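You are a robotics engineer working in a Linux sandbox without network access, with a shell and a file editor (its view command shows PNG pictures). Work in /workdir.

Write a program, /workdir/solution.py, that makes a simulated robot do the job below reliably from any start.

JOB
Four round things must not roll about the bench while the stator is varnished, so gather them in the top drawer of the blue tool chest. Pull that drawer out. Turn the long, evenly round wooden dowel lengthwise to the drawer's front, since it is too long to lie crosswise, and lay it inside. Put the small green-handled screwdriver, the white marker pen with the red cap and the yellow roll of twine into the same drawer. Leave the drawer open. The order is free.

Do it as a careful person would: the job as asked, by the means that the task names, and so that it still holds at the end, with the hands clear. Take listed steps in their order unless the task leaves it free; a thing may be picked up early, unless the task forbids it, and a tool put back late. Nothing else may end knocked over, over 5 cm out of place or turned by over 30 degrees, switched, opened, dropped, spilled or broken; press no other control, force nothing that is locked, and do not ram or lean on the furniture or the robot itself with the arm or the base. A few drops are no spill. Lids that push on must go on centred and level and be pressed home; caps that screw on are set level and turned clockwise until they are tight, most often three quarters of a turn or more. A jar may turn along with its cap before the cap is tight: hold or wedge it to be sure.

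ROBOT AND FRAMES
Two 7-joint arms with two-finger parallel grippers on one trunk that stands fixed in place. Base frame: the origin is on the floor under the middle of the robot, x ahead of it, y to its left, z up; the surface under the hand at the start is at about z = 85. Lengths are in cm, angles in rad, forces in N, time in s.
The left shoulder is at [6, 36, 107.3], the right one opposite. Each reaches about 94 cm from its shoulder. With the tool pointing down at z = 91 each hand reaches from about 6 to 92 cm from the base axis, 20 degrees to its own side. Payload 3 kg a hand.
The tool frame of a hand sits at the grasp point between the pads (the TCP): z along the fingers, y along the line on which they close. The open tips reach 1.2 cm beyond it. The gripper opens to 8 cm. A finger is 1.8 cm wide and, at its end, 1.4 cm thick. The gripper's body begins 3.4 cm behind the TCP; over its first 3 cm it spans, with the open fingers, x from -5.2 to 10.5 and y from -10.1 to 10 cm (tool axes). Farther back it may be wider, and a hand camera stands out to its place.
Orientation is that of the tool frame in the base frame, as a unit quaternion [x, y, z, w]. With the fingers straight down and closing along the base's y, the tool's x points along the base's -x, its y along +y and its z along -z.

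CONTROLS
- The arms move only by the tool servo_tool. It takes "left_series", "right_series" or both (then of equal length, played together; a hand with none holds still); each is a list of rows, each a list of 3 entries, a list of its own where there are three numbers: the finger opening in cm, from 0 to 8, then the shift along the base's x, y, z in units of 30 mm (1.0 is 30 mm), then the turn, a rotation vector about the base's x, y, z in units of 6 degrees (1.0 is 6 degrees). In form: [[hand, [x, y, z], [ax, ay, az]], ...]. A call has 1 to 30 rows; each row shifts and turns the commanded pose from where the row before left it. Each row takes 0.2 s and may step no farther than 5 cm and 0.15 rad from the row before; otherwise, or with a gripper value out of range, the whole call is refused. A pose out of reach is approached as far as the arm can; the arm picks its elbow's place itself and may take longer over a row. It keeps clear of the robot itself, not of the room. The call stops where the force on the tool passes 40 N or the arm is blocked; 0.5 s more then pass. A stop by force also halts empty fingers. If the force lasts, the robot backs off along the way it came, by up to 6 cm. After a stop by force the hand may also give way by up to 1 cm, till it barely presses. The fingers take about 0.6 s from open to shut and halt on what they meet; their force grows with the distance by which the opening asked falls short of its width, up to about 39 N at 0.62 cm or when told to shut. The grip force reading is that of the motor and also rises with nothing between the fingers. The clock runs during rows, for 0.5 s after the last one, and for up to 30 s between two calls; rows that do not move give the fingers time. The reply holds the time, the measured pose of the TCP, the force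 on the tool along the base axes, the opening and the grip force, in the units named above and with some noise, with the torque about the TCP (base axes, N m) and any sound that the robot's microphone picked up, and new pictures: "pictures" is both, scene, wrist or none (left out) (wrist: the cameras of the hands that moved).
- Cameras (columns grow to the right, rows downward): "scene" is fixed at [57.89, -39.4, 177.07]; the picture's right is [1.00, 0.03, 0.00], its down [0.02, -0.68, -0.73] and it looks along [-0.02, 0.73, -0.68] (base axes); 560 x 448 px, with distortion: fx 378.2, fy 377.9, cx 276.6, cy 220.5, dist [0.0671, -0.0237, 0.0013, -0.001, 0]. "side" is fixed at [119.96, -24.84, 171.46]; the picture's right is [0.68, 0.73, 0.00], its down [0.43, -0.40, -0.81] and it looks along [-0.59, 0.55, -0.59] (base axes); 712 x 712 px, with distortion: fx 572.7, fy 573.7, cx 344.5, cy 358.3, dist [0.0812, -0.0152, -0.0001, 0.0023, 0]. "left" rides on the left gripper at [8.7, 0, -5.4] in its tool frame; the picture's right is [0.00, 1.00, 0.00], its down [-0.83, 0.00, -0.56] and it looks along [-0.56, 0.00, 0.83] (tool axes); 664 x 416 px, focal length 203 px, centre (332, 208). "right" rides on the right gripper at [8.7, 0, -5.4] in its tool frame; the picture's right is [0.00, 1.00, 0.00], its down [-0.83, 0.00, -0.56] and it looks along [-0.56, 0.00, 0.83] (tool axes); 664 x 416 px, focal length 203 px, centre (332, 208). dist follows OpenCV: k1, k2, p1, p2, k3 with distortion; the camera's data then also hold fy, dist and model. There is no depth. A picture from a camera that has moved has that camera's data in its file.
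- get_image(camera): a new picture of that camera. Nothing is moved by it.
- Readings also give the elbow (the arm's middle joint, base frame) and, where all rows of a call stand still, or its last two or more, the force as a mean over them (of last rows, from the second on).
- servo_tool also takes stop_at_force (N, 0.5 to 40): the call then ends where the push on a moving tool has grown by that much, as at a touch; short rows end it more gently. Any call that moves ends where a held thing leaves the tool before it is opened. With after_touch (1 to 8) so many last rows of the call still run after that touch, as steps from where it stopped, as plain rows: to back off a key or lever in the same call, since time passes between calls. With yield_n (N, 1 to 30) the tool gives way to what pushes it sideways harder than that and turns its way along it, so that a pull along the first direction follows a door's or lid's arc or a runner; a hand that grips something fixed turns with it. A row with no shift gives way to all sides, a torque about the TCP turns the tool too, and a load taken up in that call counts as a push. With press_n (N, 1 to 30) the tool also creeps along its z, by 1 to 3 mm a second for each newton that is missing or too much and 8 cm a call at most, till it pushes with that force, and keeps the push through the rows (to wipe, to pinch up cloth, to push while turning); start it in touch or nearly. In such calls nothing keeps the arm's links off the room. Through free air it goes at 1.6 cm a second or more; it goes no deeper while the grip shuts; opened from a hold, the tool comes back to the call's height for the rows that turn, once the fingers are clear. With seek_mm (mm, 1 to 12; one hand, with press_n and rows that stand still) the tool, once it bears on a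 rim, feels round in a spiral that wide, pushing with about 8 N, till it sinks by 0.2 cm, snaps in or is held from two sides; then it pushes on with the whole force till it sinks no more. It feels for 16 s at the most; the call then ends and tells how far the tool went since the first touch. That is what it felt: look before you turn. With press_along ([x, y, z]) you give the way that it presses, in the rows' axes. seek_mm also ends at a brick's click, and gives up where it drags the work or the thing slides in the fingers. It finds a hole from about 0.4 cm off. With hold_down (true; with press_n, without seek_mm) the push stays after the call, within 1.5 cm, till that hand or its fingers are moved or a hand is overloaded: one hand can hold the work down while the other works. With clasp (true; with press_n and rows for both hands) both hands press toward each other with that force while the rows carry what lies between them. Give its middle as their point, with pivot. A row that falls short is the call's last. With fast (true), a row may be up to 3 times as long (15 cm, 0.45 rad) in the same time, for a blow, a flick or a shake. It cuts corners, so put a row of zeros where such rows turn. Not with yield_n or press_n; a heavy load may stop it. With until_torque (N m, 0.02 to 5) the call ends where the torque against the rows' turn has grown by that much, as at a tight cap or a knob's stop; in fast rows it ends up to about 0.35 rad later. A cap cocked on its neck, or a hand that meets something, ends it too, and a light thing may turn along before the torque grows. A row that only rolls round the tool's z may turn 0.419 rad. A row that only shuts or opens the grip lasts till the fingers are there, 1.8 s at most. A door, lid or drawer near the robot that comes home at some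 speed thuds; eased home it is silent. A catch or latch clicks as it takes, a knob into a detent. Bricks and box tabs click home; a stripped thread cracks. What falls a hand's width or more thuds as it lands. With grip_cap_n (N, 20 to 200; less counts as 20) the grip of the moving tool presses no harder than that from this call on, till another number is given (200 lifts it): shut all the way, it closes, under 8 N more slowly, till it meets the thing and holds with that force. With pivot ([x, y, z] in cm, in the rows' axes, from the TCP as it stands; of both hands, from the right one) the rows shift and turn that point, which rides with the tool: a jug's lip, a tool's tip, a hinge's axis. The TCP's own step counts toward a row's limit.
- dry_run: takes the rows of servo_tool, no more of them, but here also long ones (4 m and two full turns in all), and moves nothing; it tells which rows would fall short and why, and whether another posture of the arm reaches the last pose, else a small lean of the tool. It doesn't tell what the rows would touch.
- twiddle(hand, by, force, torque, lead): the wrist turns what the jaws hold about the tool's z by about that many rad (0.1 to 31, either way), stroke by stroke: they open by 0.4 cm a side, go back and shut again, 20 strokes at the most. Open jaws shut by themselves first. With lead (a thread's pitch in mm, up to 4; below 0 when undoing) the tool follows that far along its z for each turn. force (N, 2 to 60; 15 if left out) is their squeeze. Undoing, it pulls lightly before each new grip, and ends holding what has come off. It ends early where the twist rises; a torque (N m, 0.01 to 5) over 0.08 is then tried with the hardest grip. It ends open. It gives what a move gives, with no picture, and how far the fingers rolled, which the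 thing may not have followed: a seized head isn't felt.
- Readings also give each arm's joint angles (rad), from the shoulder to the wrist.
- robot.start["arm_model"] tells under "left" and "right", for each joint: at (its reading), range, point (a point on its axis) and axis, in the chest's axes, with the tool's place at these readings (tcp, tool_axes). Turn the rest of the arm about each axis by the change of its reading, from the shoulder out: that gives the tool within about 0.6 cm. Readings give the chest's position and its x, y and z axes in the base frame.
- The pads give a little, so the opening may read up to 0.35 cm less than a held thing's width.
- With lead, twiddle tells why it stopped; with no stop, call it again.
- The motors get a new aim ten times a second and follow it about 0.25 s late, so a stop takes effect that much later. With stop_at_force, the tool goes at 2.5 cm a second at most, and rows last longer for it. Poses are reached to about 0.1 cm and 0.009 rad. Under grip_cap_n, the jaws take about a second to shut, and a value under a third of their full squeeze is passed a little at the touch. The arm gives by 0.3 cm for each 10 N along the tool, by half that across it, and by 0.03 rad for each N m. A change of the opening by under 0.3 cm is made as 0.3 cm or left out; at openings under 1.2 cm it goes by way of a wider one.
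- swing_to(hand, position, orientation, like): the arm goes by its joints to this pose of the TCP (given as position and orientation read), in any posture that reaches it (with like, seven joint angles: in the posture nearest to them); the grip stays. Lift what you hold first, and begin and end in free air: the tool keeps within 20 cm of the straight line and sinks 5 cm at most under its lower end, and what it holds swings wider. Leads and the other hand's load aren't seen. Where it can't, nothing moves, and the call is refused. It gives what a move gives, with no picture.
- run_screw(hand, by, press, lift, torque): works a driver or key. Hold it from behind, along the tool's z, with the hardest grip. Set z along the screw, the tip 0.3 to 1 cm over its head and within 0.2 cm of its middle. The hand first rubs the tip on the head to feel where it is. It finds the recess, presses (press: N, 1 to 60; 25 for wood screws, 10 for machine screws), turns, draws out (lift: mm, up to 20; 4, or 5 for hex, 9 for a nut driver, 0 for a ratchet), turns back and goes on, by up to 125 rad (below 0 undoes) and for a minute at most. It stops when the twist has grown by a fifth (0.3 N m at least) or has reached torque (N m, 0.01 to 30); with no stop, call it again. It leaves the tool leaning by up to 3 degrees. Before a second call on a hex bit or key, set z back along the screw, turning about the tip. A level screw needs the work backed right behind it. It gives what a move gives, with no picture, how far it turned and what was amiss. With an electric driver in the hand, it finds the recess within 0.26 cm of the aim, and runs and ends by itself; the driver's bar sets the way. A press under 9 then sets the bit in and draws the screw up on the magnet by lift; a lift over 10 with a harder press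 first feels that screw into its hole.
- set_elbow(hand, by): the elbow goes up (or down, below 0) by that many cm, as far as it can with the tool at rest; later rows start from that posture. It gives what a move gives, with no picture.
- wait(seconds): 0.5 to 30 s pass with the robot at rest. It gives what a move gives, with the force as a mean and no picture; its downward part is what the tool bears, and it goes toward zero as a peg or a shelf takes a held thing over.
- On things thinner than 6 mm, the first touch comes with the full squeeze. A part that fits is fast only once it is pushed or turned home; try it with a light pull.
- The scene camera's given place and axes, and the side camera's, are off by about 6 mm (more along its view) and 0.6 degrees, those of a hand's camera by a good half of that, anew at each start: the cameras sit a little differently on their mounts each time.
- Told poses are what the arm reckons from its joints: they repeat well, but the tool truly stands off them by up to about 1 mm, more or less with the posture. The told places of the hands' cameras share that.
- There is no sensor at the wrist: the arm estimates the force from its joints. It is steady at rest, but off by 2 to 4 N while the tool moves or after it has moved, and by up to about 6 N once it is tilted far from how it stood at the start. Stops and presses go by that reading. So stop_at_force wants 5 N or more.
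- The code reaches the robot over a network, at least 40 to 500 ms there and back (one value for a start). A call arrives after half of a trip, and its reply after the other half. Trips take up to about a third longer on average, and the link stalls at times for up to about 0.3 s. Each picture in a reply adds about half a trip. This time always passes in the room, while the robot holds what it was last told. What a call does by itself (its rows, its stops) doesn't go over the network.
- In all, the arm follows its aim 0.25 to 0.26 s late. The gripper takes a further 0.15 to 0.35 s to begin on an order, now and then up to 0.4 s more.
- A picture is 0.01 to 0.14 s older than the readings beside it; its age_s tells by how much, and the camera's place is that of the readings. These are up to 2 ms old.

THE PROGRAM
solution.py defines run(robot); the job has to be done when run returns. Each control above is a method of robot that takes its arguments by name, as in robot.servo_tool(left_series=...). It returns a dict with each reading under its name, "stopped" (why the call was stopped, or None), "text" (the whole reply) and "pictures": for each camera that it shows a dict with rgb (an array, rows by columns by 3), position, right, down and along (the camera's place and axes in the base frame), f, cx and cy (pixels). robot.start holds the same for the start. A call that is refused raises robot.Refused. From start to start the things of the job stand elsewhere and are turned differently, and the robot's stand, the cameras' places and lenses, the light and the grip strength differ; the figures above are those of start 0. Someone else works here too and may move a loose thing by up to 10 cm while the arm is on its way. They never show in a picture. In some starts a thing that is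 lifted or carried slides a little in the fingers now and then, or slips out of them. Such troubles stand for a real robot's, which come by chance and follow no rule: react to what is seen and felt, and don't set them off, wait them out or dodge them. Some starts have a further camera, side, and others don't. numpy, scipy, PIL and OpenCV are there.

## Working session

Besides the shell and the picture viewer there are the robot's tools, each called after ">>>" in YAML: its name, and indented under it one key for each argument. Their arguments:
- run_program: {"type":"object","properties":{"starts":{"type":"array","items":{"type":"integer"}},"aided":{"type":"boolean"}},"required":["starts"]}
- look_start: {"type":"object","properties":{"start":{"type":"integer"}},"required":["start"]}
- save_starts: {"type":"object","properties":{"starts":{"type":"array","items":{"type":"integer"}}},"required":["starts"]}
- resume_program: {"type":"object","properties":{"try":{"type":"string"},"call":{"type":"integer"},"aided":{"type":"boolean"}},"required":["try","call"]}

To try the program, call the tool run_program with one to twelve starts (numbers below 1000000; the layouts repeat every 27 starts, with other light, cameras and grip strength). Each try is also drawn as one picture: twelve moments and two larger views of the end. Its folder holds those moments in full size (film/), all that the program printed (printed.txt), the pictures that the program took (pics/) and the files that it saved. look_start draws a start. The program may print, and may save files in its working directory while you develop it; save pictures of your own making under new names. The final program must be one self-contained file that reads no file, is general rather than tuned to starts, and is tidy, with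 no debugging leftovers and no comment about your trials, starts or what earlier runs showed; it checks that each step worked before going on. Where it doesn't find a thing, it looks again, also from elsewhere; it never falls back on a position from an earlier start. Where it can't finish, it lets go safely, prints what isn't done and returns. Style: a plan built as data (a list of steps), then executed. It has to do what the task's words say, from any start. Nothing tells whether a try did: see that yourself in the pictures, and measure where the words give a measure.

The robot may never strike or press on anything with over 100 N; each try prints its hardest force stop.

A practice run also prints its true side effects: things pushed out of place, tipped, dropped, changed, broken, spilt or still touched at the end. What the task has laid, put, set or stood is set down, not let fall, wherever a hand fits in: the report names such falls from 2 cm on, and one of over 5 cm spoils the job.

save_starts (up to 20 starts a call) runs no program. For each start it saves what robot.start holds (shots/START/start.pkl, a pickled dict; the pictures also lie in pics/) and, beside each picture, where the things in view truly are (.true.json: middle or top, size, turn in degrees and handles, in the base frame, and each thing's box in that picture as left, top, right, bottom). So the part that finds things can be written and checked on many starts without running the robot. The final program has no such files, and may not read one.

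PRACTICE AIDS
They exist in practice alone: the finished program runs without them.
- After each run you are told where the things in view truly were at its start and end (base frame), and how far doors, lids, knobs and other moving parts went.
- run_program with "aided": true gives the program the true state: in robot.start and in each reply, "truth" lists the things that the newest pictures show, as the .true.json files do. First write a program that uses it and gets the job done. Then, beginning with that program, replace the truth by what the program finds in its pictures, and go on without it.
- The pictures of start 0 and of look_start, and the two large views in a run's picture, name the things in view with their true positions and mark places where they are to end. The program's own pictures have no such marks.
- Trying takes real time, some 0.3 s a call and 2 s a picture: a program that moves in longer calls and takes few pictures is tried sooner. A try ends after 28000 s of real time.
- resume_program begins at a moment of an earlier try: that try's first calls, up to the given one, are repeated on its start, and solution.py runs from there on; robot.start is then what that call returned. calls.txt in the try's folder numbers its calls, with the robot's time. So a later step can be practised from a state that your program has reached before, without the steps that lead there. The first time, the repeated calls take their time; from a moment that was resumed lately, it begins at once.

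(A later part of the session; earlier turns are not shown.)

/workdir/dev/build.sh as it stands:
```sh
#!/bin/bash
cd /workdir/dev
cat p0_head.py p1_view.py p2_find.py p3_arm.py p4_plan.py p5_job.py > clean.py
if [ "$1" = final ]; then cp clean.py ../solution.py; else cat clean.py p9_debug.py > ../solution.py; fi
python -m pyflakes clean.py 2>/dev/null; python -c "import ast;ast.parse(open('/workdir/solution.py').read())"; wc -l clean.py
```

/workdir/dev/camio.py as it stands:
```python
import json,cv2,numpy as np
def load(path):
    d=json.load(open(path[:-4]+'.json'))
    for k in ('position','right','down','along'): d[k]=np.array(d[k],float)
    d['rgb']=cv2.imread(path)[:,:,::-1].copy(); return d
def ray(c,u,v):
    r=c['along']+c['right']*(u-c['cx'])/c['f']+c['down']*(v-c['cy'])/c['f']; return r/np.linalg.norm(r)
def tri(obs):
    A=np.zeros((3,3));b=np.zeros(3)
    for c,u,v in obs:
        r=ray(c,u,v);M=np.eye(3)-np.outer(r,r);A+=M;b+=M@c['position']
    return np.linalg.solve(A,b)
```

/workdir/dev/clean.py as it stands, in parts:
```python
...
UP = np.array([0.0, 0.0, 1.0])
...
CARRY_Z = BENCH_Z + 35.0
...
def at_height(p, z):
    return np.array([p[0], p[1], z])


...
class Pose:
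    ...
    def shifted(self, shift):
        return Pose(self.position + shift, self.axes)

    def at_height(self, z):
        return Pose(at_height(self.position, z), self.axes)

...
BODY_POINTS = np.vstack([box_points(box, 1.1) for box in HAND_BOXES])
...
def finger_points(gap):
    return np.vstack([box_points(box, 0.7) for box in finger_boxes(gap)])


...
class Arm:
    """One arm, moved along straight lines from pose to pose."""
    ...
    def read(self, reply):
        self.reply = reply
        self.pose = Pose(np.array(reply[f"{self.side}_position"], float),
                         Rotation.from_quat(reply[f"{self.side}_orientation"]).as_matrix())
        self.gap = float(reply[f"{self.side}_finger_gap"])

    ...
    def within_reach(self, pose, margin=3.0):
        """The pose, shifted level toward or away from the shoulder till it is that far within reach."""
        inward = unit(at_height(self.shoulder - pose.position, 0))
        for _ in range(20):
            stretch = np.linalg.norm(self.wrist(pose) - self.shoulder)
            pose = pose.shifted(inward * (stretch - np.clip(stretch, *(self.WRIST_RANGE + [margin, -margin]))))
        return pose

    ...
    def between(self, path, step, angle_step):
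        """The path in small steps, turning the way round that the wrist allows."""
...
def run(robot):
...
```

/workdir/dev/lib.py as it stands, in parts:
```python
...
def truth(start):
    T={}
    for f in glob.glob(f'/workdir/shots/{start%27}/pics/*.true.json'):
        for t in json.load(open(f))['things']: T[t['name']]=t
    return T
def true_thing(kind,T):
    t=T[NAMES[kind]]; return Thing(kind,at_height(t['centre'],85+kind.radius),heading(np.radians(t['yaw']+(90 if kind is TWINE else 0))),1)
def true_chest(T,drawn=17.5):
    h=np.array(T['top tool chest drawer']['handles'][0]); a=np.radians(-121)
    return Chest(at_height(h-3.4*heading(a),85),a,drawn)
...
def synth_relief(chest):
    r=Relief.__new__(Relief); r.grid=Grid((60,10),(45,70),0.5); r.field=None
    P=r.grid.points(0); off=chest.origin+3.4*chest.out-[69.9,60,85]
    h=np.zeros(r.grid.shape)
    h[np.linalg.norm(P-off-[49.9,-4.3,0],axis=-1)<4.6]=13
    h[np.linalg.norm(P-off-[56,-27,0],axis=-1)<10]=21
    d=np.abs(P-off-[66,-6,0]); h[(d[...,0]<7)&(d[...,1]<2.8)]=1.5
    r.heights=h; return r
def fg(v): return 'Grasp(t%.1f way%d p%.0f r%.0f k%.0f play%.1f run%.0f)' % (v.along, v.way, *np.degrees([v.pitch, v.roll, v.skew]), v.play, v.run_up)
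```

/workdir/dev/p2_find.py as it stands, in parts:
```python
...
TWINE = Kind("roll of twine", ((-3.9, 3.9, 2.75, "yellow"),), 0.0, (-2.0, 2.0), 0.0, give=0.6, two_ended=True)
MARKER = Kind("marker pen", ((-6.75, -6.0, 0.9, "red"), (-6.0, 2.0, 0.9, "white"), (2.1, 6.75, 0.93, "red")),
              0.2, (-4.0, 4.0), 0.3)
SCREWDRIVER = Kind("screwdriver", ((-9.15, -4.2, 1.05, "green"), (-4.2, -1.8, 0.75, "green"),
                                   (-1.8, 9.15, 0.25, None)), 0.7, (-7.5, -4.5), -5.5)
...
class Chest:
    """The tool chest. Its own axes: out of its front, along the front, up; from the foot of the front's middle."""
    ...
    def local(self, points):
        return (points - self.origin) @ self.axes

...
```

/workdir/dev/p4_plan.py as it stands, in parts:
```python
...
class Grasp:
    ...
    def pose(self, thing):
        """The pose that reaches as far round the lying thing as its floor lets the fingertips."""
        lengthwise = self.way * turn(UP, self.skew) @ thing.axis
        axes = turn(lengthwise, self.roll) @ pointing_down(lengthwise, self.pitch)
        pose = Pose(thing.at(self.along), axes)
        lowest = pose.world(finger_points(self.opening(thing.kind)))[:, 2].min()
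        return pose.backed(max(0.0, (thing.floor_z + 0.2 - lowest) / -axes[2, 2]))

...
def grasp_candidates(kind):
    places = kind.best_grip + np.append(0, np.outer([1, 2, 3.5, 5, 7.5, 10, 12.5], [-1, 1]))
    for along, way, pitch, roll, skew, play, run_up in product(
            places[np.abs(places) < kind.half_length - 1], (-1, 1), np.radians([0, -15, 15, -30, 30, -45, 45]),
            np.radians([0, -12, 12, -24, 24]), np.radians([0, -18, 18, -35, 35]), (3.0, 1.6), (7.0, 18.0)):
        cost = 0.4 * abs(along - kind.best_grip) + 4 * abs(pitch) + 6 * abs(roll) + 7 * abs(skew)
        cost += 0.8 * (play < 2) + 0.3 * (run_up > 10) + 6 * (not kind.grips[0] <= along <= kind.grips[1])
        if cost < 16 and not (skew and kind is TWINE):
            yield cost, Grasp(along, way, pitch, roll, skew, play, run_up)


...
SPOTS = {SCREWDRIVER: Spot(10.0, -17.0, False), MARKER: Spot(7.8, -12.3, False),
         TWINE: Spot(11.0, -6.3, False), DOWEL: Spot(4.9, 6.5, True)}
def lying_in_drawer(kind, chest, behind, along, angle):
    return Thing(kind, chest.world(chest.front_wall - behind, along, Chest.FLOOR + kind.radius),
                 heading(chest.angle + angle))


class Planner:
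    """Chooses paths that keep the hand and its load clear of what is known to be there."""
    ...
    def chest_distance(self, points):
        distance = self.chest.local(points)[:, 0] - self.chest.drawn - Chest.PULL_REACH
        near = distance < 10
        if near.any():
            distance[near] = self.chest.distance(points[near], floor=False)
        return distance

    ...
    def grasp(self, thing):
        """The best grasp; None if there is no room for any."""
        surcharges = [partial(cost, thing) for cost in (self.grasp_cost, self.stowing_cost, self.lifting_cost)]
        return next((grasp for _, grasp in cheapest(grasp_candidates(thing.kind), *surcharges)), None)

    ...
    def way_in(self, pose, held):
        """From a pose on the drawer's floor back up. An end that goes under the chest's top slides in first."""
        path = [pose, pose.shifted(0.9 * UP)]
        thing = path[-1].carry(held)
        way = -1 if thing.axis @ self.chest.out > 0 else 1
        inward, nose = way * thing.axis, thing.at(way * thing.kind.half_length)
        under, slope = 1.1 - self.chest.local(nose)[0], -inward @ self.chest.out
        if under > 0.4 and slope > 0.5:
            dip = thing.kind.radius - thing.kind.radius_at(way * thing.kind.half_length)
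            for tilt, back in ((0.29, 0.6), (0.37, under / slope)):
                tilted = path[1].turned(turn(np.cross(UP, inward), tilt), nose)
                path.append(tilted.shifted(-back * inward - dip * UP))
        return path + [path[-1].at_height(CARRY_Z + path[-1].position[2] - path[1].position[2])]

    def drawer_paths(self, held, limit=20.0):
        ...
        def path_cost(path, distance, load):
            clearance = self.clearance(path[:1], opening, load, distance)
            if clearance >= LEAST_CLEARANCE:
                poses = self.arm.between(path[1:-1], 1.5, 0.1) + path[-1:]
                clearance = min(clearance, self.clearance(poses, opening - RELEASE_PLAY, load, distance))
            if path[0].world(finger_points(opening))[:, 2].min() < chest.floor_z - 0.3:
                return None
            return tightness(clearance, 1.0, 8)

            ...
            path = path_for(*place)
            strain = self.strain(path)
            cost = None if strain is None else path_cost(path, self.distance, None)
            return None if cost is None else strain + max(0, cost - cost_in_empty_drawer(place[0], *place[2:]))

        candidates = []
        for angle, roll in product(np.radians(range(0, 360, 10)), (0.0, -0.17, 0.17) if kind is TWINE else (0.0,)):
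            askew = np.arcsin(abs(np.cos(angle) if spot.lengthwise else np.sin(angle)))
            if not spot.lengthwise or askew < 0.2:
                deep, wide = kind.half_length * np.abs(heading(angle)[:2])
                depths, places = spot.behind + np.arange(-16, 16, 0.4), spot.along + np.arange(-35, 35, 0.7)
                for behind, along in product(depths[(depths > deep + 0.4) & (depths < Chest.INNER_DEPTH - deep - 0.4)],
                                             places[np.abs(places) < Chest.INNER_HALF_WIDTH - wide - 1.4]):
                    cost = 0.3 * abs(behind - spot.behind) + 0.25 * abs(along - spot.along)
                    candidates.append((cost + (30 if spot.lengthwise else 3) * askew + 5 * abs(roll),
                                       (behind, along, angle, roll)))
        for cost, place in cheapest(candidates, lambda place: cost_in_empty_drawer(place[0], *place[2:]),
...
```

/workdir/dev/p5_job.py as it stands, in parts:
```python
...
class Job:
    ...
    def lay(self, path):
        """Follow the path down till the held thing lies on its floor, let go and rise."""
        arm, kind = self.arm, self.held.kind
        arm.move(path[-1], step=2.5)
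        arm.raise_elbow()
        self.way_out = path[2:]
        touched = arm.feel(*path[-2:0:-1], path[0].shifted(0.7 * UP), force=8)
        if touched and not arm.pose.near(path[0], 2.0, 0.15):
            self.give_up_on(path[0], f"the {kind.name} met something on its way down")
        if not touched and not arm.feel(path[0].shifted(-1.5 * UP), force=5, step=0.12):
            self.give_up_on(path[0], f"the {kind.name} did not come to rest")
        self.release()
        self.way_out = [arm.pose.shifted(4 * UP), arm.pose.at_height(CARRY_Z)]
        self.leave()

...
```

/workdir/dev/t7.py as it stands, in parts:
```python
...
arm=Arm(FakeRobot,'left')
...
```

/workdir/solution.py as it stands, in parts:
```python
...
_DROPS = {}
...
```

```bash
cd /workdir/runs && for r in 008_start21 008_start24; do grep "measure_chest" $r/log.txt; grep "place cost" $r/log.txt | grep "23.38\|24.75" | sed 's/\[[0-9.]*s\]//' | uniq | tail -4; grep "find_thing" $r/log.txt | tail -4 | cut -c1-100; grep "^  #" $r/log.txt | tail -14 | head -6 | cut -c1-170; done; cd ../dev; python - <<'E'
from lib import *
import collections
d=collections.defaultdict(list)
for st in range(27):
    T=truth(st); d[tuple(np.round(T['top tool chest drawer']['handles'][0][:2]))].append(st)
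for k,v in d.items(): print(k,v)
E
grep -n "out of reach\|WRIST_RANGE" /workdir/dev/p3_arm.py
```

```text
< measure_chest chest [81.33 52.98 85.  ] 238.65 drawn 0.00 f0.63 err [-0.11  0.33  0.  ] [0.3s]
  place cost 5.95 at [ 9.07 -5.6  24.75] ang -180 n3 
  place cost 2.31 at [ 5.07 -5.6  24.75] ang 0 n3 
  place cost 2.56 at [10.97  3.   23.38] ang -90 n3 
  place cost 2.57 at [10.97  3.   23.38] ang -90 n3 
< find_thing screwd [ 64.26  56.78 108.05] yaw58 f0.88 err(-0.0 0.2 0.0 -1) [0.7s]
< find_thing marker [ 67.4   52.79 107.93] yaw-122 f0.78 err(-0.3 -0.1 0.0 -1) [0.4s]
< find_thing roll o [ 71.8   45.94 109.75] yaw-172 f0.04 err(-17.8 23.4 22.0 35) [0.3s]
< find_thing wooden [ 78.3   41.98 108.38] yaw149 f0.81 err(0.0 -0.1 0.1 -0) [0.4s]
  #195 pic k53
  #196 t613 n21  p[ 75.2   43.99 120.  ][10.87 -0.56 35.  ] F[-2.  0. -1.] gap2.77/30 q[-2.6 -0.9  1.8  1.   0.8  1.8 -1. ] 
  #197 pic k54
  #198 t614 n1  p[ 75.17  43.85 119.96][11.   -0.51 34.96] F[-1.  0. -1.] gap2.77/30 q[-2.6 -0.9  1.8  1.   0.8  1.8 -1. ] 
  #199 t620 n26 {'stop_': 8} p[ 75.19  43.91 110.09][10.94 -0.52 25.09] F[-1. -0. -1.] gap2.77/30 q[-2.5 -0.9  1.8  1.3  0.9  1.6 -1.1] 
  #200 t623 n14 {'stop_': 5} p[ 75.21  43.9  109.36][10.94 -0.5  24.36] F[-1. -0. -0.] gap2.77/30 q[-2.5 -0.9  1.8  1.3  0.9  1.6 -1.1] stopped in row 10 (left hand): TOU
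< measure_chest chest [81.26 53.07 85.  ] 238.68 drawn 0.00 f0.55 err [-0.07  0.43  0.  ] [0.2s]
  place cost 2.36 at [ 5.1  -4.9  24.75] ang -180 n3 
  place cost 2.51 at [11.    3.7  23.38] ang -90 n3 
  place cost 1.99 at [11.    3.7  23.38] ang -90 n3 
  place cost 3.68 at [11.    3.   23.38] ang -90 n3 
< find_thing screwd [ 64.31  56.87 108.05] yaw68 f0.92 err(-0.0 -0.0 0.0 -0) [0.7s]
< find_thing marker [ 67.9   52.12 107.93] yaw-121 f0.79 err(-0.2 0.1 0.0 -0) [0.4s]
< find_thing roll o [ 72.99  46.24 109.75] yaw139 f0.05 err(-16.1 24.0 22.0 -16) [0.3s]
< find_thing wooden [ 78.01  41.8  108.38] yaw149 f0.79 err(-0.1 0.0 0.1 1) [0.4s]
  #166 pic k46
  #167 t553 n21  p[ 75.16  43.84 120.01][11.06 -0.42 35.01] F[ 0. -1. -1.] gap2.83/26 q[-0.4  0.5  0.4  1.  -0.2  1.6 -0.6] 
  #168 pic k47
  #169 t554 n1  p[ 75.04  43.98 119.93][11.   -0.59 34.93] F[ 0. -2. -0.] gap2.83/27 q[-0.4  0.5  0.4  1.  -0.2  1.6 -0.6] 
  #170 t560 n26 {'stop_': 8} p[ 75.09  44.03 109.75][10.93 -0.58 24.75] F[ 2. -0. -1.] gap2.83/27 q[-0.4  0.5  0.4  1.3 -0.2  1.3 -0.6] 
  #171 t562 n13 {'stop_': 5} p[ 75.1   43.95 109.14][10.99 -0.53 24.14] F[0. 0. 0.] gap2.81/27 q[-0.4  0.5  0.4  1.4 -0.2  1.3 -0.5] stopped in row 10 (left hand): TOUCH;
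(np.float64(70.0), np.float64(60.0)) [0, 1, 2, 6, 9, 11, 15, 17, 19, 22]
(np.float64(70.0), np.float64(65.0)) [3, 4]
(np.float64(65.0), np.float64(60.0)) [5, 7, 12, 16, 20, 23, 25]
(np.float64(65.0), np.float64(65.0)) [8, 13, 18, 26]
(np.float64(75.0), np.float64(55.0)) [10, 14]
(np.float64(80.0), np.float64(50.0)) [21, 24]
9:    WRIST_RANGE = np.array([22.0, 70.0])
39:                   (stretch - self.WRIST_RANGE[0]) / 3, (self.WRIST_RANGE[1] - stretch) / 3)
46:            pose = pose.shifted(inward * (stretch - np.clip(stretch, *(self.WRIST_RANGE + [margin, -margin]))))
79:            if any("out of reach" in reading for reading in self.reply):
```

```bash
cd /workdir/dev && python - <<'E'
s=open('p4_plan.py').read()
s=s.replace("np.outer([1, 2, 3.5, 5, 7.5, 10, 12.5], [-1, 1])","np.outer([1, 1.5, 2, 3.5, 5, 7.5, 10, 12.5], [-1, 1])")
s=s.replace('''        return path + [path[-1].at_height(CARRY_Z + path[-1].position[2] - path[1].position[2])]
''','''        top = path[-1].shifted((CARRY_Z - path[1].position[2]) * UP)
        return path + [path[-1].shifted(5.0 * UP), self.arm.within_reach(top)]
''')
s=s.replace("poses = self.arm.between(path[1:-1], 1.5, 0.1) + path[-1:]","poses = self.arm.between(path[1:-2], 1.5, 0.1) + path[-2:]")
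open('p4_plan.py','w').write(s)
s=open('p5_job.py').read()
s=s.replace("self.way_out = [arm.pose.shifted(4 * UP), arm.pose.at_height(CARRY_Z)]","self.way_out = [arm.pose.shifted(6 * UP), arm.within_reach(arm.pose.at_height(CARRY_Z))]")
open('p5_job.py','w').write(s)
E
./build.sh && (timeout 570 python t7.py 0 1 2 3 4 5 6 7 8 9 10 11 12 13 > /tmp/a1.txt 2>&1 & timeout 570 python t7.py 14 15 16 17 18 19 20 21 22 23 24 25 26 > /tmp/a2.txt 2>&1; wait; cat /tmp/a1.txt /tmp/a2.txt | awk '/^layout/{l=$2;next} /REGRASP|FAIL|Error|missing/{print l,$0}' | cut -c1-200; for k in wooden "roll o" ; do grep -h "$k" /tmp/a?.txt | sed 's/.*->//; s/\[[0-9.]*s\]//' | sort | uniq -c | sort -rn | head -8; echo; done; grep -h "roll o" /tmp/a?.txt | head -4; grep -c layout /tmp/a?.txt)
```

```text
1482 clean.py


/tmp/a1.txt:0
/tmp/a2.txt:0
```

```bash
cd /workdir/dev && cat /tmp/a1.txt | head; uptime; timeout 100 python -u t7.py 21
```

```text
 18:31:07 up  3:17,  0 users,  load average: 1.84, 1.90, 1.91
layout 21
  screwd Grasp(t4.5 way-1 p0 r0 k0 play3.0 run7) 0.02  REGRASP [59.65 24.13 86.05] Grasp(t-5.5 way-1 p0 r0 k0 play3.0 run7) -> 0.79 [  5.7 -16.3] ang -180 n6 [13.3s]
  marker Grasp(t0.3 way1 p0 r0 k0 play3.0 run7) 0.00  -> 0.18 [  7.9 -11.6] ang 0 n4 [0.3s]
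  roll o Grasp(t-1.5 way-1 p0 r0 k0 play3.0 run7) 1.28  -> 0.97 [ 4.7 -4.9] ang -180 n4 [73.3s]
```

```bash
cd /workdir/dev && cat > t15.py <<'E'
from lib import *
import cProfile,pstats
arm=Arm(FakeRobot,'left')
T=truth(21); chest=true_chest(T); rel=synth_relief(chest); things={k:true_thing(k,T) for k in SPOTS}
things[SCREWDRIVER]=lying_in_drawer(SCREWDRIVER,chest,10,-16.3,np.pi); things[MARKER]=lying_in_drawer(MARKER,chest,7.8,-11.6,0)
P=Planner(arm,chest,rel,[v for v in things.values() if v.kind is not TWINE],[])
cProfile.run('g=P.grasp(things[TWINE])','/tmp/prof'); print(fg(g),len(BODY_POINTS),len(finger_points(6.)),{tuple(np.round(k,1).tolist()):round(float(v),1) for k,v in P.place_costs.items()})
pstats.Stats('/tmp/prof').sort_stats('cumtime').print_stats(22)
E
python t15.py | cut -c1-600 | grep -v '^$' | head -32
```

```text
Grasp(t-1.5 way-1 p0 r0 k0 play3.0 run7) 1492 388 {(0.0, -1.0, 0.0): 6.0, (0.0, 1.0, 0.0): 6.0, (1.0, -1.0, 0.0): 6.0, (1.0, 1.0, 0.0): 2.9, (-1.0, -1.0, 0.0): 2.9, (-1.0, 1.0, 0.0): 6.0, (1.5, -1.0, 0.0): 6.0, (1.5, 1.0, 0.0): 1.0, (2.0, -1.0, 0.0): 6.0, (2.0, 1.0, 0.0): 0.8, (-1.5, -1.0, 0.0): 1.0, (-1.5, 1.0, 0.0): 6.0}
Thu Dec 24 18:35:15 2026    /tmp/prof
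         110217689 function calls (110043107 primitive calls) in 127.696 seconds
   Ordered by: cumulative time
   List reduced from 228 to 22 due to restriction <22>
   ncalls  tottime  percall  cumtime  percall filename:lineno(function)
        1    0.000    0.000  128.585  128.585 {built-in method builtins.exec}
        1    0.000    0.000  128.585  128.585 <string>:1(<module>)
        1    0.001    0.001  128.585  128.585 <string>:1075(grasp)
     13/1    0.105    0.008  128.585  128.585 {built-in method builtins.next}
        2    0.000    0.000  128.585   64.292 <string>:1078(<genexpr>)
     19/2    1.283    0.068  128.585   64.292 <string>:904(cheapest)
      134    0.067    0.001  127.030    0.948 <string>:1066(stowing_cost)
       17    3.866    0.227  126.852    7.462 <string>:1101(drawer_paths)
   563602    0.589    0.000  104.433    0.000 <string>:1150(<lambda>)
    24408    0.138    0.000  103.845    0.004 <string>:1122(cost_in_empty_drawer)
    24490    0.130    0.000   62.812    0.003 <string>:1109(path_for)
    24490    0.640    0.000   56.277    0.002 <string>:1086(way_in)
    24503    3.999    0.000   53.227    0.002 <string>:816(within_reach)
   619244    3.701    0.000   50.894    0.000 <string>:58(frame)
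   521644    1.923    0.000   45.345    0.000 <string>:805(wrist)
    26694    0.468    0.000   42.056    0.002 <string>:1009(clearance)
    24485    0.219    0.000   41.440    0.002 <string>:1113(path_cost)
    61686    2.074    0.000   31.084    0.001 <string>:1002(chest_distance)
   734162   13.047    0.000   27.420    0.000 <string>:114(box_distance)
    61408    0.725    0.000   26.626    0.000 <string>:701(distance)
```

```bash
cd /workdir/dev && python - <<'E'
s=open('p3_arm.py').read()
s=s.replace('''            pose = pose.shifted(inward * (stretch - np.clip(stretch, *(self.WRIST_RANGE + [margin, -margin]))))
''','''            excess = stretch - np.clip(stretch, *(self.WRIST_RANGE + [margin, -margin]))
            if abs(excess) < 0.1:
                break
            pose = pose.shifted(excess * inward)
''')
open('p3_arm.py','w').write(s)
s=open('p4_plan.py').read()
s=s.replace('''        distance = self.chest.local(points)[:, 0] - self.chest.drawn - Chest.PULL_REACH
        near = distance < 10
''','''        local = self.chest.local(points)
        distance = np.maximum(local[:, 0] - self.chest.drawn - Chest.PULL_REACH, local[:, 2] - Chest.HEIGHT)
        near = distance < 9
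''')
s=s.replace("if not spot.lengthwise or askew < 0.2:","if askew < (0.2 if spot.lengthwise else 0.6):")
open('p4_plan.py','w').write(s)
E
./build.sh && (timeout 570 python -u t7.py 0 1 2 3 4 5 6 7 8 9 10 11 12 13 > /tmp/a1.txt 2>&1 & timeout 570 python -u t7.py 14 15 16 17 18 19 20 21 22 23 24 25 26 > /tmp/a2.txt 2>&1; wait; cat /tmp/a1.txt /tmp/a2.txt | awk '/^layout/{l=$2;next} /REGRASP|FAIL|Error|missing/{print l,$0}' | cut -c1-200; for k in wooden "roll o" ; do grep -h "$k" /tmp/a?.txt | sed 's/.*->//; s/\[[0-9.]*s\]//' | sort | uniq -c | sort -rn | head -8; echo; done; grep -h "roll o" /tmp/a?.txt | head -4; grep -c layout /tmp/a?.txt)
```

```text
1486 clean.py
7   screwd Grasp(t-5.5 way1 p-15 r0 k0 play3.0 run7) 0.09  REGRASP [54.1   9.4  86.05] Grasp(t-5.5 way-1 p0 r0 k0 play3.0 run7) -> 0.79 [  5.7 -16.3] ang -180 n6 [6.5s]
15   screwd Grasp(t-4.5 way1 p-15 r0 k0 play3.0 run7) 1.43  REGRASP [51.64 16.53 86.05] Grasp(t-5.5 way-1 p0 r0 k0 play3.0 run7) -> 0.79 [  5.7 -16.3] ang -180 n6 [8.0s]
21   screwd Grasp(t4.5 way-1 p0 r0 k0 play3.0 run7) 0.02  REGRASP [59.65 24.13 86.05] Grasp(t-5.5 way-1 p0 r0 k0 play3.0 run7) -> 0.79 [  5.7 -16.3] ang -180 n6 [10.3s]
     11  1.70 [10.8  6.5] ang 90 n4 
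     10  1.73 [10.8  6.5] ang 90 n4 
      2  4.06 [10.8  3. ] ang -90 n4 
      2  2.25 [10.8  4.4] ang -90 n4 
      2  1.72 [10.8  6.5] ang 90 n4 

     24  0.67 [ 4.7 -4.9] ang -180 n4 
      2  0.97 [ 4.7 -4.9] ang -180 n4 
      1  0.67 [ 4.7 -4.9] ang 0 n4 

  roll o Grasp(t-1.5 way-1 p0 r0 k0 play3.0 run7) 1.28  -> 0.67 [ 4.7 -4.9] ang -180 n4 [14.2s]
  roll o Grasp(t-1.5 way-1 p0 r0 k0 play3.0 run7) 1.59  -> 0.67 [ 4.7 -4.9] ang -180 n4 [14.4s]
  roll o Grasp(t-1.5 way-1 p0 r0 k0 play3.0 run7) 1.28  -> 0.67 [ 4.7 -4.9] ang -180 n4 [13.5s]
  roll o Grasp(t-1.5 way-1 p0 r0 k0 play3.0 run7) 1.28  -> 0.67 [ 4.7 -4.9] ang -180 n4 [16.8s]
/tmp/a1.txt:14
/tmp/a2.txt:13
```

```bash
cd /workdir/dev && ./build.sh && python - <<'E'
s=open('/workdir/solution.py').read()
s=s.replace("#INJECT","""_run2 = run
def run(robot):
    rng = np.random.default_rng(int(sum(robot.start['left_position']) * 100))
    ks = list(SPOTS)
    for i in rng.choice(4, 2, replace=False): _DROPS[ks[i]] = rng.choice([0.1, 0.5, 1.0, 1.0])
    print('inject', {k.name: float(v) for k, v in _DROPS.items()}); _run2(robot)
""")
open('/workdir/solution.py','w').write(s)
E
```

```text
1486 clean.py
```

>>> run_program:
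  starts: [2019,2022,2000,2002,2005,2013,2008,2011]
  aided: true

```text
start 2019: the program ran to its end; ended at 601 s after 232 calls; force stops 0; side effects: green screwdriver was dropped, not set down; marker was dropped, not set down; small screwdriver was let fall 13 cm into its place; marker pen was let fall 9 cm into its place; picture: runs/012_start2019/film.png
truly, at the start (base frame, cm): top tool chest drawer middle [84.8, 58.2, 108.0], slid to 0.0 (shut 0.0, open 17.5); wooden dowel middle [73.2, 21.5, 86.3], turned 58.0 degrees; small screwdriver middle [58.7, -3.3, 86.1], turned 154.0 degrees; marker pen middle [56.7, 10.8, 85.9], turned 75.0 degrees; lacing twine roll middle [76.9, 16.9, 87.7], turned -116.0 degrees
truly, at the end (base frame, cm): top tool chest drawer middle [75.8, 43.3, 108.0], slid to 17.5 (shut 0.0, open 17.5); wooden dowel middle [80.1, 41.3, 108.3], turned 149.0 degrees; top tool chest drawer inside top [78.7, 48.1, 107.0], turned -31.0 degrees; small screwdriver middle [67.0, 56.3, 108.0], turned 59.0 degrees; marker pen middle [68.8, 51.0, 107.9], turned -121.0 degrees; lacing twine roll middle [75.6, 50.8, 109.7], turned -31.0 degrees
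truly, parts that move: top tool chest drawer slides from 0 (shut) to 175 (open) mm: 0 at the start, 0 to 175 on the way, 175 at the end; second tool chest drawer slides from 0 (shut) to 175 (open) mm: 0 at the start, 0 to 0 on the way, 0 at the end; third tool chest drawer slides from 0 (shut) to 175 (open) mm: 0 at the start, 0 to 0 on the way, 0 at the end; bottom tool chest drawer slides from 0 (shut) to 175 (open) mm: 0 at the start, 0 to 0 on the way, 0 at the end; diagonal pliers handle turns from 0 (shut) to 32 (open) degrees: 0 at the start, 0 to 0 on the way, 0 at the end
inject {'marker pen': 1.0, 'screwdriver': 1.0}
Trouble: injected drop
Trouble: there is no room to grasp the screwdriver
Trouble: injected drop

start 2022: the program ran to its end; ended at 593 s after 222 calls; force stops 0; side effects: green screwdriver was dropped, not set down; small screwdriver was let fall 14 cm into its place; picture: runs/012_start2022/film.png
truly, at the start (base frame, cm): top tool chest drawer middle [84.8, 58.2, 108.0], slid to 0.0 (shut 0.0, open 17.5); wooden dowel middle [73.2, 21.5, 86.3], turned 58.0 degrees; small screwdriver middle [47.5, -20.4, 86.1], turned 96.0 degrees; marker pen middle [52.2, 5.9, 85.9], turned -24.0 degrees; lacing twine roll middle [76.9, 16.9, 87.7], turned -116.0 degrees
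truly, at the end (base frame, cm): top tool chest drawer middle [75.8, 43.3, 108.0], slid to 17.49 (shut 0.0, open 17.5); wooden dowel middle [77.5, 43.0, 108.3], turned 148.0 degrees; top tool chest drawer inside top [78.7, 48.1, 107.0], turned -31.0 degrees; small screwdriver middle [63.0, 58.0, 108.0], turned 50.0 degrees; marker pen middle [66.6, 53.0, 107.9], turned -121.0 degrees; lacing twine roll middle [74.0, 52.1, 109.7], turned -32.0 degrees
truly, parts that move: top tool chest drawer slides from 0 (shut) to 175 (open) mm: 0 at the start, 0 to 175 on the way, 174.9 at the end; second tool chest drawer slides from 0 (shut) to 175 (open) mm: 0 at the start, 0 to 0 on the way, 0 at the end; third tool chest drawer slides from 0 (shut) to 175 (open) mm: 0 at the start, 0 to 0 on the way, 0 at the end; bottom tool chest drawer slides from 0 (shut) to 175 (open) mm: 0 at the start, 0 to 0 on the way, 0 at the end; varnish brush bristles turns from -40 (shut) to 40 (open) degrees: 0.1 at the start, 0.1 to 0.1 on the way, 0.1 at the end; diagonal pliers handle turns from 0 (shut) to 32 (open) degrees: 0 at the start, 0 to 0 on the way, 0 at the end
inject {'wooden dowel': 0.5, 'screwdriver': 1.0}
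Trouble: injected drop
Trouble: there is no room to grasp the screwdriver
Trouble: injected drop

start 2000: the program ran to its end; ended at 562 s after 244 calls; force stops 0; side effects: none; picture: runs/012_start2000/film.png
truly, at the start (base frame, cm): top tool chest drawer middle [74.9, 68.2, 108.0], slid to 0.0 (shut 0.0, open 17.5); wooden dowel middle [63.3, 31.5, 86.3], turned 58.0 degrees; small screwdriver middle [46.7, 11.6, 86.1], turned 30.0 degrees; marker pen middle [45.0, 30.1, 85.9], turned 180.0 degrees; lacing twine roll middle [66.9, 26.9, 87.7], turned -116.0 degrees
truly, at the end (base frame, cm): top tool chest drawer middle [65.8, 53.3, 108.0], slid to 17.49 (shut 0.0, open 17.5); wooden dowel middle [70.8, 50.8, 108.4], turned -31.0 degrees; top tool chest drawer inside top [68.7, 58.1, 107.0], turned -31.0 degrees; small screwdriver middle [54.3, 67.1, 108.0], turned 59.0 degrees; marker pen middle [56.9, 62.7, 107.9], turned -121.0 degrees; lacing twine roll middle [63.9, 62.4, 109.7], turned -31.0 degrees
truly, parts that move: top tool chest drawer slides from 0 (shut) to 175 (open) mm: 0 at the start, 0 to 175 on the way, 174.9 at the end; second tool chest drawer slides from 0 (shut) to 175 (open) mm: 0 at the start, 0 to 0 on the way, 0 at the end; varnish brush bristles turns from -40 (shut) to 40 (open) degrees: 0.1 at the start, 0.1 to 0.1 on the way, 0.1 at the end; diagonal pliers handle turns from 0 (shut) to 32 (open) degrees: 0 at the start, 0 to 0 on the way, 0 at the end; third tool chest drawer slides from 0 (shut) to 175 (open) mm: 0 at the start, 0 to 0 on the way, 0 at the end; bottom tool chest drawer slides from 0 (shut) to 175 (open) mm: 0 at the start, 0 to 0 on the way, 0 at the end; black steel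 box lid turns from 0 (shut) to 110 (open) degrees: -0 at the start, -0 to -0 on the way, -0 at the end
inject {'roll of twine': 0.5, 'wooden dowel': 0.5}
Trouble: injected drop
Trouble: injected drop

start 2002: the program ran to its end; ended at 944 s after 498 calls; force stops 0; side effects: twine roll on the floor; marker was dropped, not set down; marker pen was let fall 7 cm into its place; picture: runs/012_start2002/film.png
truly, at the start (base frame, cm): top tool chest drawer middle [74.8, 73.2, 108.0], slid to 0.0 (shut 0.0, open 17.5); wooden dowel middle [63.2, 36.5, 86.3], turned 58.0 degrees; small screwdriver middle [49.2, 14.8, 86.1], turned 49.0 degrees; marker pen middle [42.1, 34.2, 85.9], turned 69.0 degrees; lacing twine roll middle [66.9, 31.9, 87.7], turned -116.0 degrees
truly, at the end (base frame, cm): top tool chest drawer middle [65.8, 58.3, 108.0], slid to 17.49 (shut 0.0, open 17.5); wooden dowel middle [71.6, 55.4, 108.3], turned -31.0 degrees; top tool chest drawer inside top [68.7, 63.1, 107.0], turned -31.0 degrees; small screwdriver middle [54.4, 71.9, 108.0], turned 59.0 degrees; marker pen middle [57.5, 68.1, 108.0], turned -122.0 degrees; lacing twine roll middle [19.5, 21.2, 2.7], turned 170.0 degrees
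truly, parts that move: top tool chest drawer slides from 0 (shut) to 175 (open) mm: 0 at the start, 0 to 175 on the way, 174.9 at the end; varnish brush bristles turns from -40 (shut) to 40 (open) degrees: 0.1 at the start, 0.1 to 0.1 on the way, 0.1 at the end; diagonal pliers handle turns from 0 (shut) to 32 (open) degrees: 0 at the start, 0 to 0 on the way, 0 at the end; second tool chest drawer slides from 0 (shut) to 175 (open) mm: 0 at the start, 0 to 0 on the way, 0 at the end; third tool chest drawer slides from 0 (shut) to 175 (open) mm: 0 at the start, 0 to 0 on the way, 0 at the end; bottom tool chest drawer slides from 0 (shut) to 175 (open) mm: 0 at the start, 0 to 0 on the way, 0 at the end; black steel box lid turns from 0 (shut) to 110 (open) degrees: -0 at the start, -0 to -0 on the way, -0 at the end
inject {'roll of twine': 0.5, 'marker pen': 1.0}
Trouble: the left arm was stopped: stopped in row 4 (left hand): the held thing left the tool; the commanded pose is now the measured one
Trouble: injected drop
Trouble: injected drop
Trouble: the roll of twine was not found
Trouble: the roll of twine was not found
Trouble: the roll of twine was not found
Trouble: the roll of twine was not found
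Trouble: the roll of twine was not found
Trouble: the roll of twine was not found
Trouble: the roll of twine was not found
Trouble: the roll of twine was not found
Not done: lay the roll of twine in the drawer

start 2005: the program ran to its end; ended at 508 s after 230 calls; force stops 0; side effects: green screwdriver was dropped, not set down; marker was dropped, not set down; small screwdriver was let fall 13 cm into its place; marker pen was let fall 9 cm into its place; picture: runs/012_start2005/film.png
truly, at the start (base frame, cm): top tool chest drawer middle [69.9, 68.2, 108.0], slid to 0.0 (shut 0.0, open 17.5); wooden dowel middle [58.3, 31.5, 86.3], turned 58.0 degrees; small screwdriver middle [54.1, 9.4, 86.1], turned 92.0 degrees; marker pen middle [38.4, 13.7, 85.9], turned 109.0 degrees; lacing twine roll middle [61.9, 26.9, 87.7], turned -116.0 degrees
truly, at the end (base frame, cm): top tool chest drawer middle [60.8, 53.3, 108.0], slid to 17.49 (shut 0.0, open 17.5); wooden dowel middle [66.8, 50.2, 108.3], turned -31.0 degrees; top tool chest drawer inside top [63.8, 58.1, 107.0], turned -31.0 degrees; small screwdriver middle [48.5, 68.1, 108.0], turned 59.0 degrees; marker pen middle [51.5, 62.5, 107.9], turned -121.0 degrees; lacing twine roll middle [59.1, 61.9, 109.7], turned -32.0 degrees
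truly, parts that move: top tool chest drawer slides from 0 (shut) to 175 (open) mm: 0 at the start, 0 to 175 on the way, 174.9 at the end; second tool chest drawer slides from 0 (shut) to 175 (open) mm: 0 at the start, 0 to 0 on the way, 0 at the end; third tool chest drawer slides from 0 (shut) to 175 (open) mm: 0 at the start, 0 to 0 on the way, 0 at the end; diagonal pliers handle turns from 0 (shut) to 32 (open) degrees: 0 at the start, 0 to 0 on the way, 0 at the end; varnish brush bristles turns from -40 (shut) to 40 (open) degrees: 0.1 at the start, 0.1 to 0.1 on the way, 0.1 at the end; bottom tool chest drawer slides from 0 (shut) to 175 (open) mm: 0 at the start, 0 to 0 on the way, 0 at the end
inject {'screwdriver': 1.0, 'marker pen': 1.0}
Trouble: injected drop
Trouble: there is no room to grasp the screwdriver
Trouble: injected drop

start 2013: the program ran to its end; ended at 895 s after 421 calls; force stops 0; side effects: marker was dropped, not set down; twine roll was dropped, not set down; marker pen was let fall 33 cm into its place; picture: runs/012_start2013/film.png
truly, at the start (base frame, cm): top tool chest drawer middle [74.9, 68.2, 108.0], slid to 0.0 (shut 0.0, open 17.5); wooden dowel middle [63.3, 31.5, 86.3], turned 58.0 degrees; small screwdriver middle [51.7, 10.0, 86.1], turned 60.0 degrees; marker pen middle [42.2, 28.1, 85.9], turned 36.0 degrees; lacing twine roll middle [66.9, 26.9, 87.7], turned -116.0 degrees
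truly, at the end (base frame, cm): top tool chest drawer middle [65.8, 53.3, 108.0], slid to 17.5 (shut 0.0, open 17.5); wooden dowel middle [71.2, 50.8, 108.3], turned -31.0 degrees; top tool chest drawer inside top [68.7, 58.1, 107.0], turned -31.0 degrees; small screwdriver middle [54.6, 67.0, 108.0], turned 59.0 degrees; marker pen middle [56.9, 48.4, 86.0], turned 130.0 degrees; lacing twine roll middle [63.7, 62.8, 109.7], turned 149.0 degrees
truly, parts that move: top tool chest drawer slides from 0 (shut) to 175 (open) mm: 0 at the start, 0 to 175 on the way, 175 at the end; second tool chest drawer slides from 0 (shut) to 175 (open) mm: 0 at the start, 0 to 0 on the way, 0 at the end; diagonal pliers handle turns from 0 (shut) to 32 (open) degrees: 0 at the start, 0 to 0 on the way, 0 at the end; third tool chest drawer slides from 0 (shut) to 175 (open) mm: 0 at the start, 0 to 0 on the way, 0 at the end; bottom tool chest drawer slides from 0 (shut) to 175 (open) mm: 0 at the start, 0 to 0 on the way, 0 at the end; black steel box lid turns from 0 (shut) to 110 (open) degrees: -0 at the start, -0 to -0 on the way, -0 at the end; varnish brush bristles turns from -40 (shut) to 40 (open) degrees: 0.1 at the start, 0.1 to 0.1 on the way, 0.1 at the end
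inject {'marker pen': 0.5, 'roll of twine': 0.1}
Trouble: the marker pen is no longer where it was seen
Trouble: injected drop
Trouble: there is no room to grasp the marker pen
Trouble: injected drop
Trouble: there is no room to grasp the marker pen
Trouble: there is no room to grasp the marker pen
Trouble: there is no room to grasp the marker pen
Trouble: there is no room to grasp the marker pen
Trouble: there is no room to grasp the marker pen
Trouble: there is no room to grasp the marker pen
Not done: lay the marker pen in the drawer

start 2008: the program ran to its end; ended at 592 s after 237 calls; force stops 0; side effects: sleeve offcut was pushed out of place; twine roll was dropped, not set down; lacing twine roll was let fall 9 cm into its place; picture: runs/012_start2008/film.png
truly, at the start (base frame, cm): top tool chest drawer middle [79.9, 63.2, 108.0], slid to 0.0 (shut 0.0, open 17.5); wooden dowel middle [68.3, 26.5, 86.3], turned 58.0 degrees; small screwdriver middle [61.2, 4.1, 86.1], turned -151.0 degrees; marker pen middle [44.4, 18.0, 85.9], turned 134.0 degrees; lacing twine roll middle [71.9, 21.9, 87.7], turned -116.0 degrees
truly, at the end (base frame, cm): top tool chest drawer middle [70.8, 48.3, 108.0], slid to 17.5 (shut 0.0, open 17.5); wooden dowel middle [74.8, 46.5, 108.3], turned 149.0 degrees; top tool chest drawer inside top [73.7, 53.1, 107.0], turned -31.0 degrees; small screwdriver middle [60.8, 61.5, 108.0], turned 59.0 degrees; marker pen middle [64.1, 56.9, 107.8], turned 61.0 degrees; lacing twine roll middle [70.9, 55.5, 109.7], turned -30.0 degrees
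truly, parts that move: top tool chest drawer slides from 0 (shut) to 175 (open) mm: 0 at the start, 0 to 175 on the way, 175 at the end; diagonal pliers handle turns from 0 (shut) to 32 (open) degrees: 0 at the start, 0 to 0 on the way, 0 at the end; second tool chest drawer slides from 0 (shut) to 175 (open) mm: 0 at the start, 0 to 0 on the way, 0 at the end; third tool chest drawer slides from 0 (shut) to 175 (open) mm: 0 at the start, 0 to 0 on the way, 0 at the end; bottom tool chest drawer slides from 0 (shut) to 175 (open) mm: 0 at the start, 0 to 0 on the way, 0 at the end; black steel box lid turns from 0 (shut) to 110 (open) degrees: -0 at the start, -0 to -0 on the way, -0 at the end
inject {'roll of twine': 1.0, 'marker pen': 0.5}
Trouble: injected drop
Trouble: injected drop
Trouble: a pose is out of the left arm's reach
Trouble: a pose is out of the left arm's reach

start 2011: the program ran to its end; ended at 933 s after 445 calls; force stops 0; side effects: dowel was dropped, not set down; green screwdriver was dropped, not set down; wooden dowel was let fall 11 cm into its place; small screwdriver was let fall 12 cm into its place; picture: runs/012_start2011/film.png
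truly, at the start (base frame, cm): top tool chest drawer middle [69.9, 73.2, 108.0], slid to 0.0 (shut 0.0, open 17.5); wooden dowel middle [58.3, 36.5, 86.3], turned 58.0 degrees; small screwdriver middle [39.7, 17.8, 86.1], turned -45.0 degrees; marker pen middle [34.0, 34.0, 85.9], turned -102.0 degrees; lacing twine roll middle [61.9, 31.9, 87.7], turned -116.0 degrees
truly, at the end (base frame, cm): top tool chest drawer middle [60.8, 58.3, 108.0], slid to 17.5 (shut 0.0, open 17.5); wooden dowel middle [64.6, 52.5, 108.4], turned -31.0 degrees; top tool chest drawer inside top [63.7, 63.1, 107.0], turned -31.0 degrees; small screwdriver middle [46.0, 76.4, 110.0], turned -7.0 degrees; marker pen middle [51.6, 67.5, 107.9], turned 59.0 degrees; lacing twine roll middle [58.9, 66.9, 109.7], turned -31.0 degrees
truly, parts that move: top tool chest drawer slides from 0 (shut) to 175 (open) mm: 0 at the start, 0 to 175 on the way, 175 at the end; second tool chest drawer slides from 0 (shut) to 175 (open) mm: 0 at the start, 0 to 0 on the way, 0 at the end; diagonal pliers handle turns from 0 (shut) to 32 (open) degrees: 0 at the start, 0 to 0 on the way, 0 at the end; varnish brush bristles turns from -40 (shut) to 40 (open) degrees: 0.1 at the start, 0.1 to 0.1 on the way, 0.1 at the end; third tool chest drawer slides from 0 (shut) to 175 (open) mm: 0 at the start, 0 to 0 on the way, 0 at the end; bottom tool chest drawer slides from 0 (shut) to 175 (open) mm: 0 at the start, 0 to 0 on the way, 0 at the end
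inject {'screwdriver': 1.0, 'wooden dowel': 1.0}
Trouble: injected drop
Trouble: the screwdriver was not found
Trouble: there is no room to grasp the screwdriver
Trouble: injected drop
Trouble: there is no room to grasp the wooden dowel
Trouble: there is no room to grasp the screwdriver
Trouble: there is no room to grasp the screwdriver
Trouble: there is no room to grasp the screwdriver
Trouble: there is no room to grasp the screwdriver
Trouble: there is no room to grasp the screwdriver
Trouble: there is no room to grasp the screwdriver
Not done: lay the screwdriver in the drawer
```

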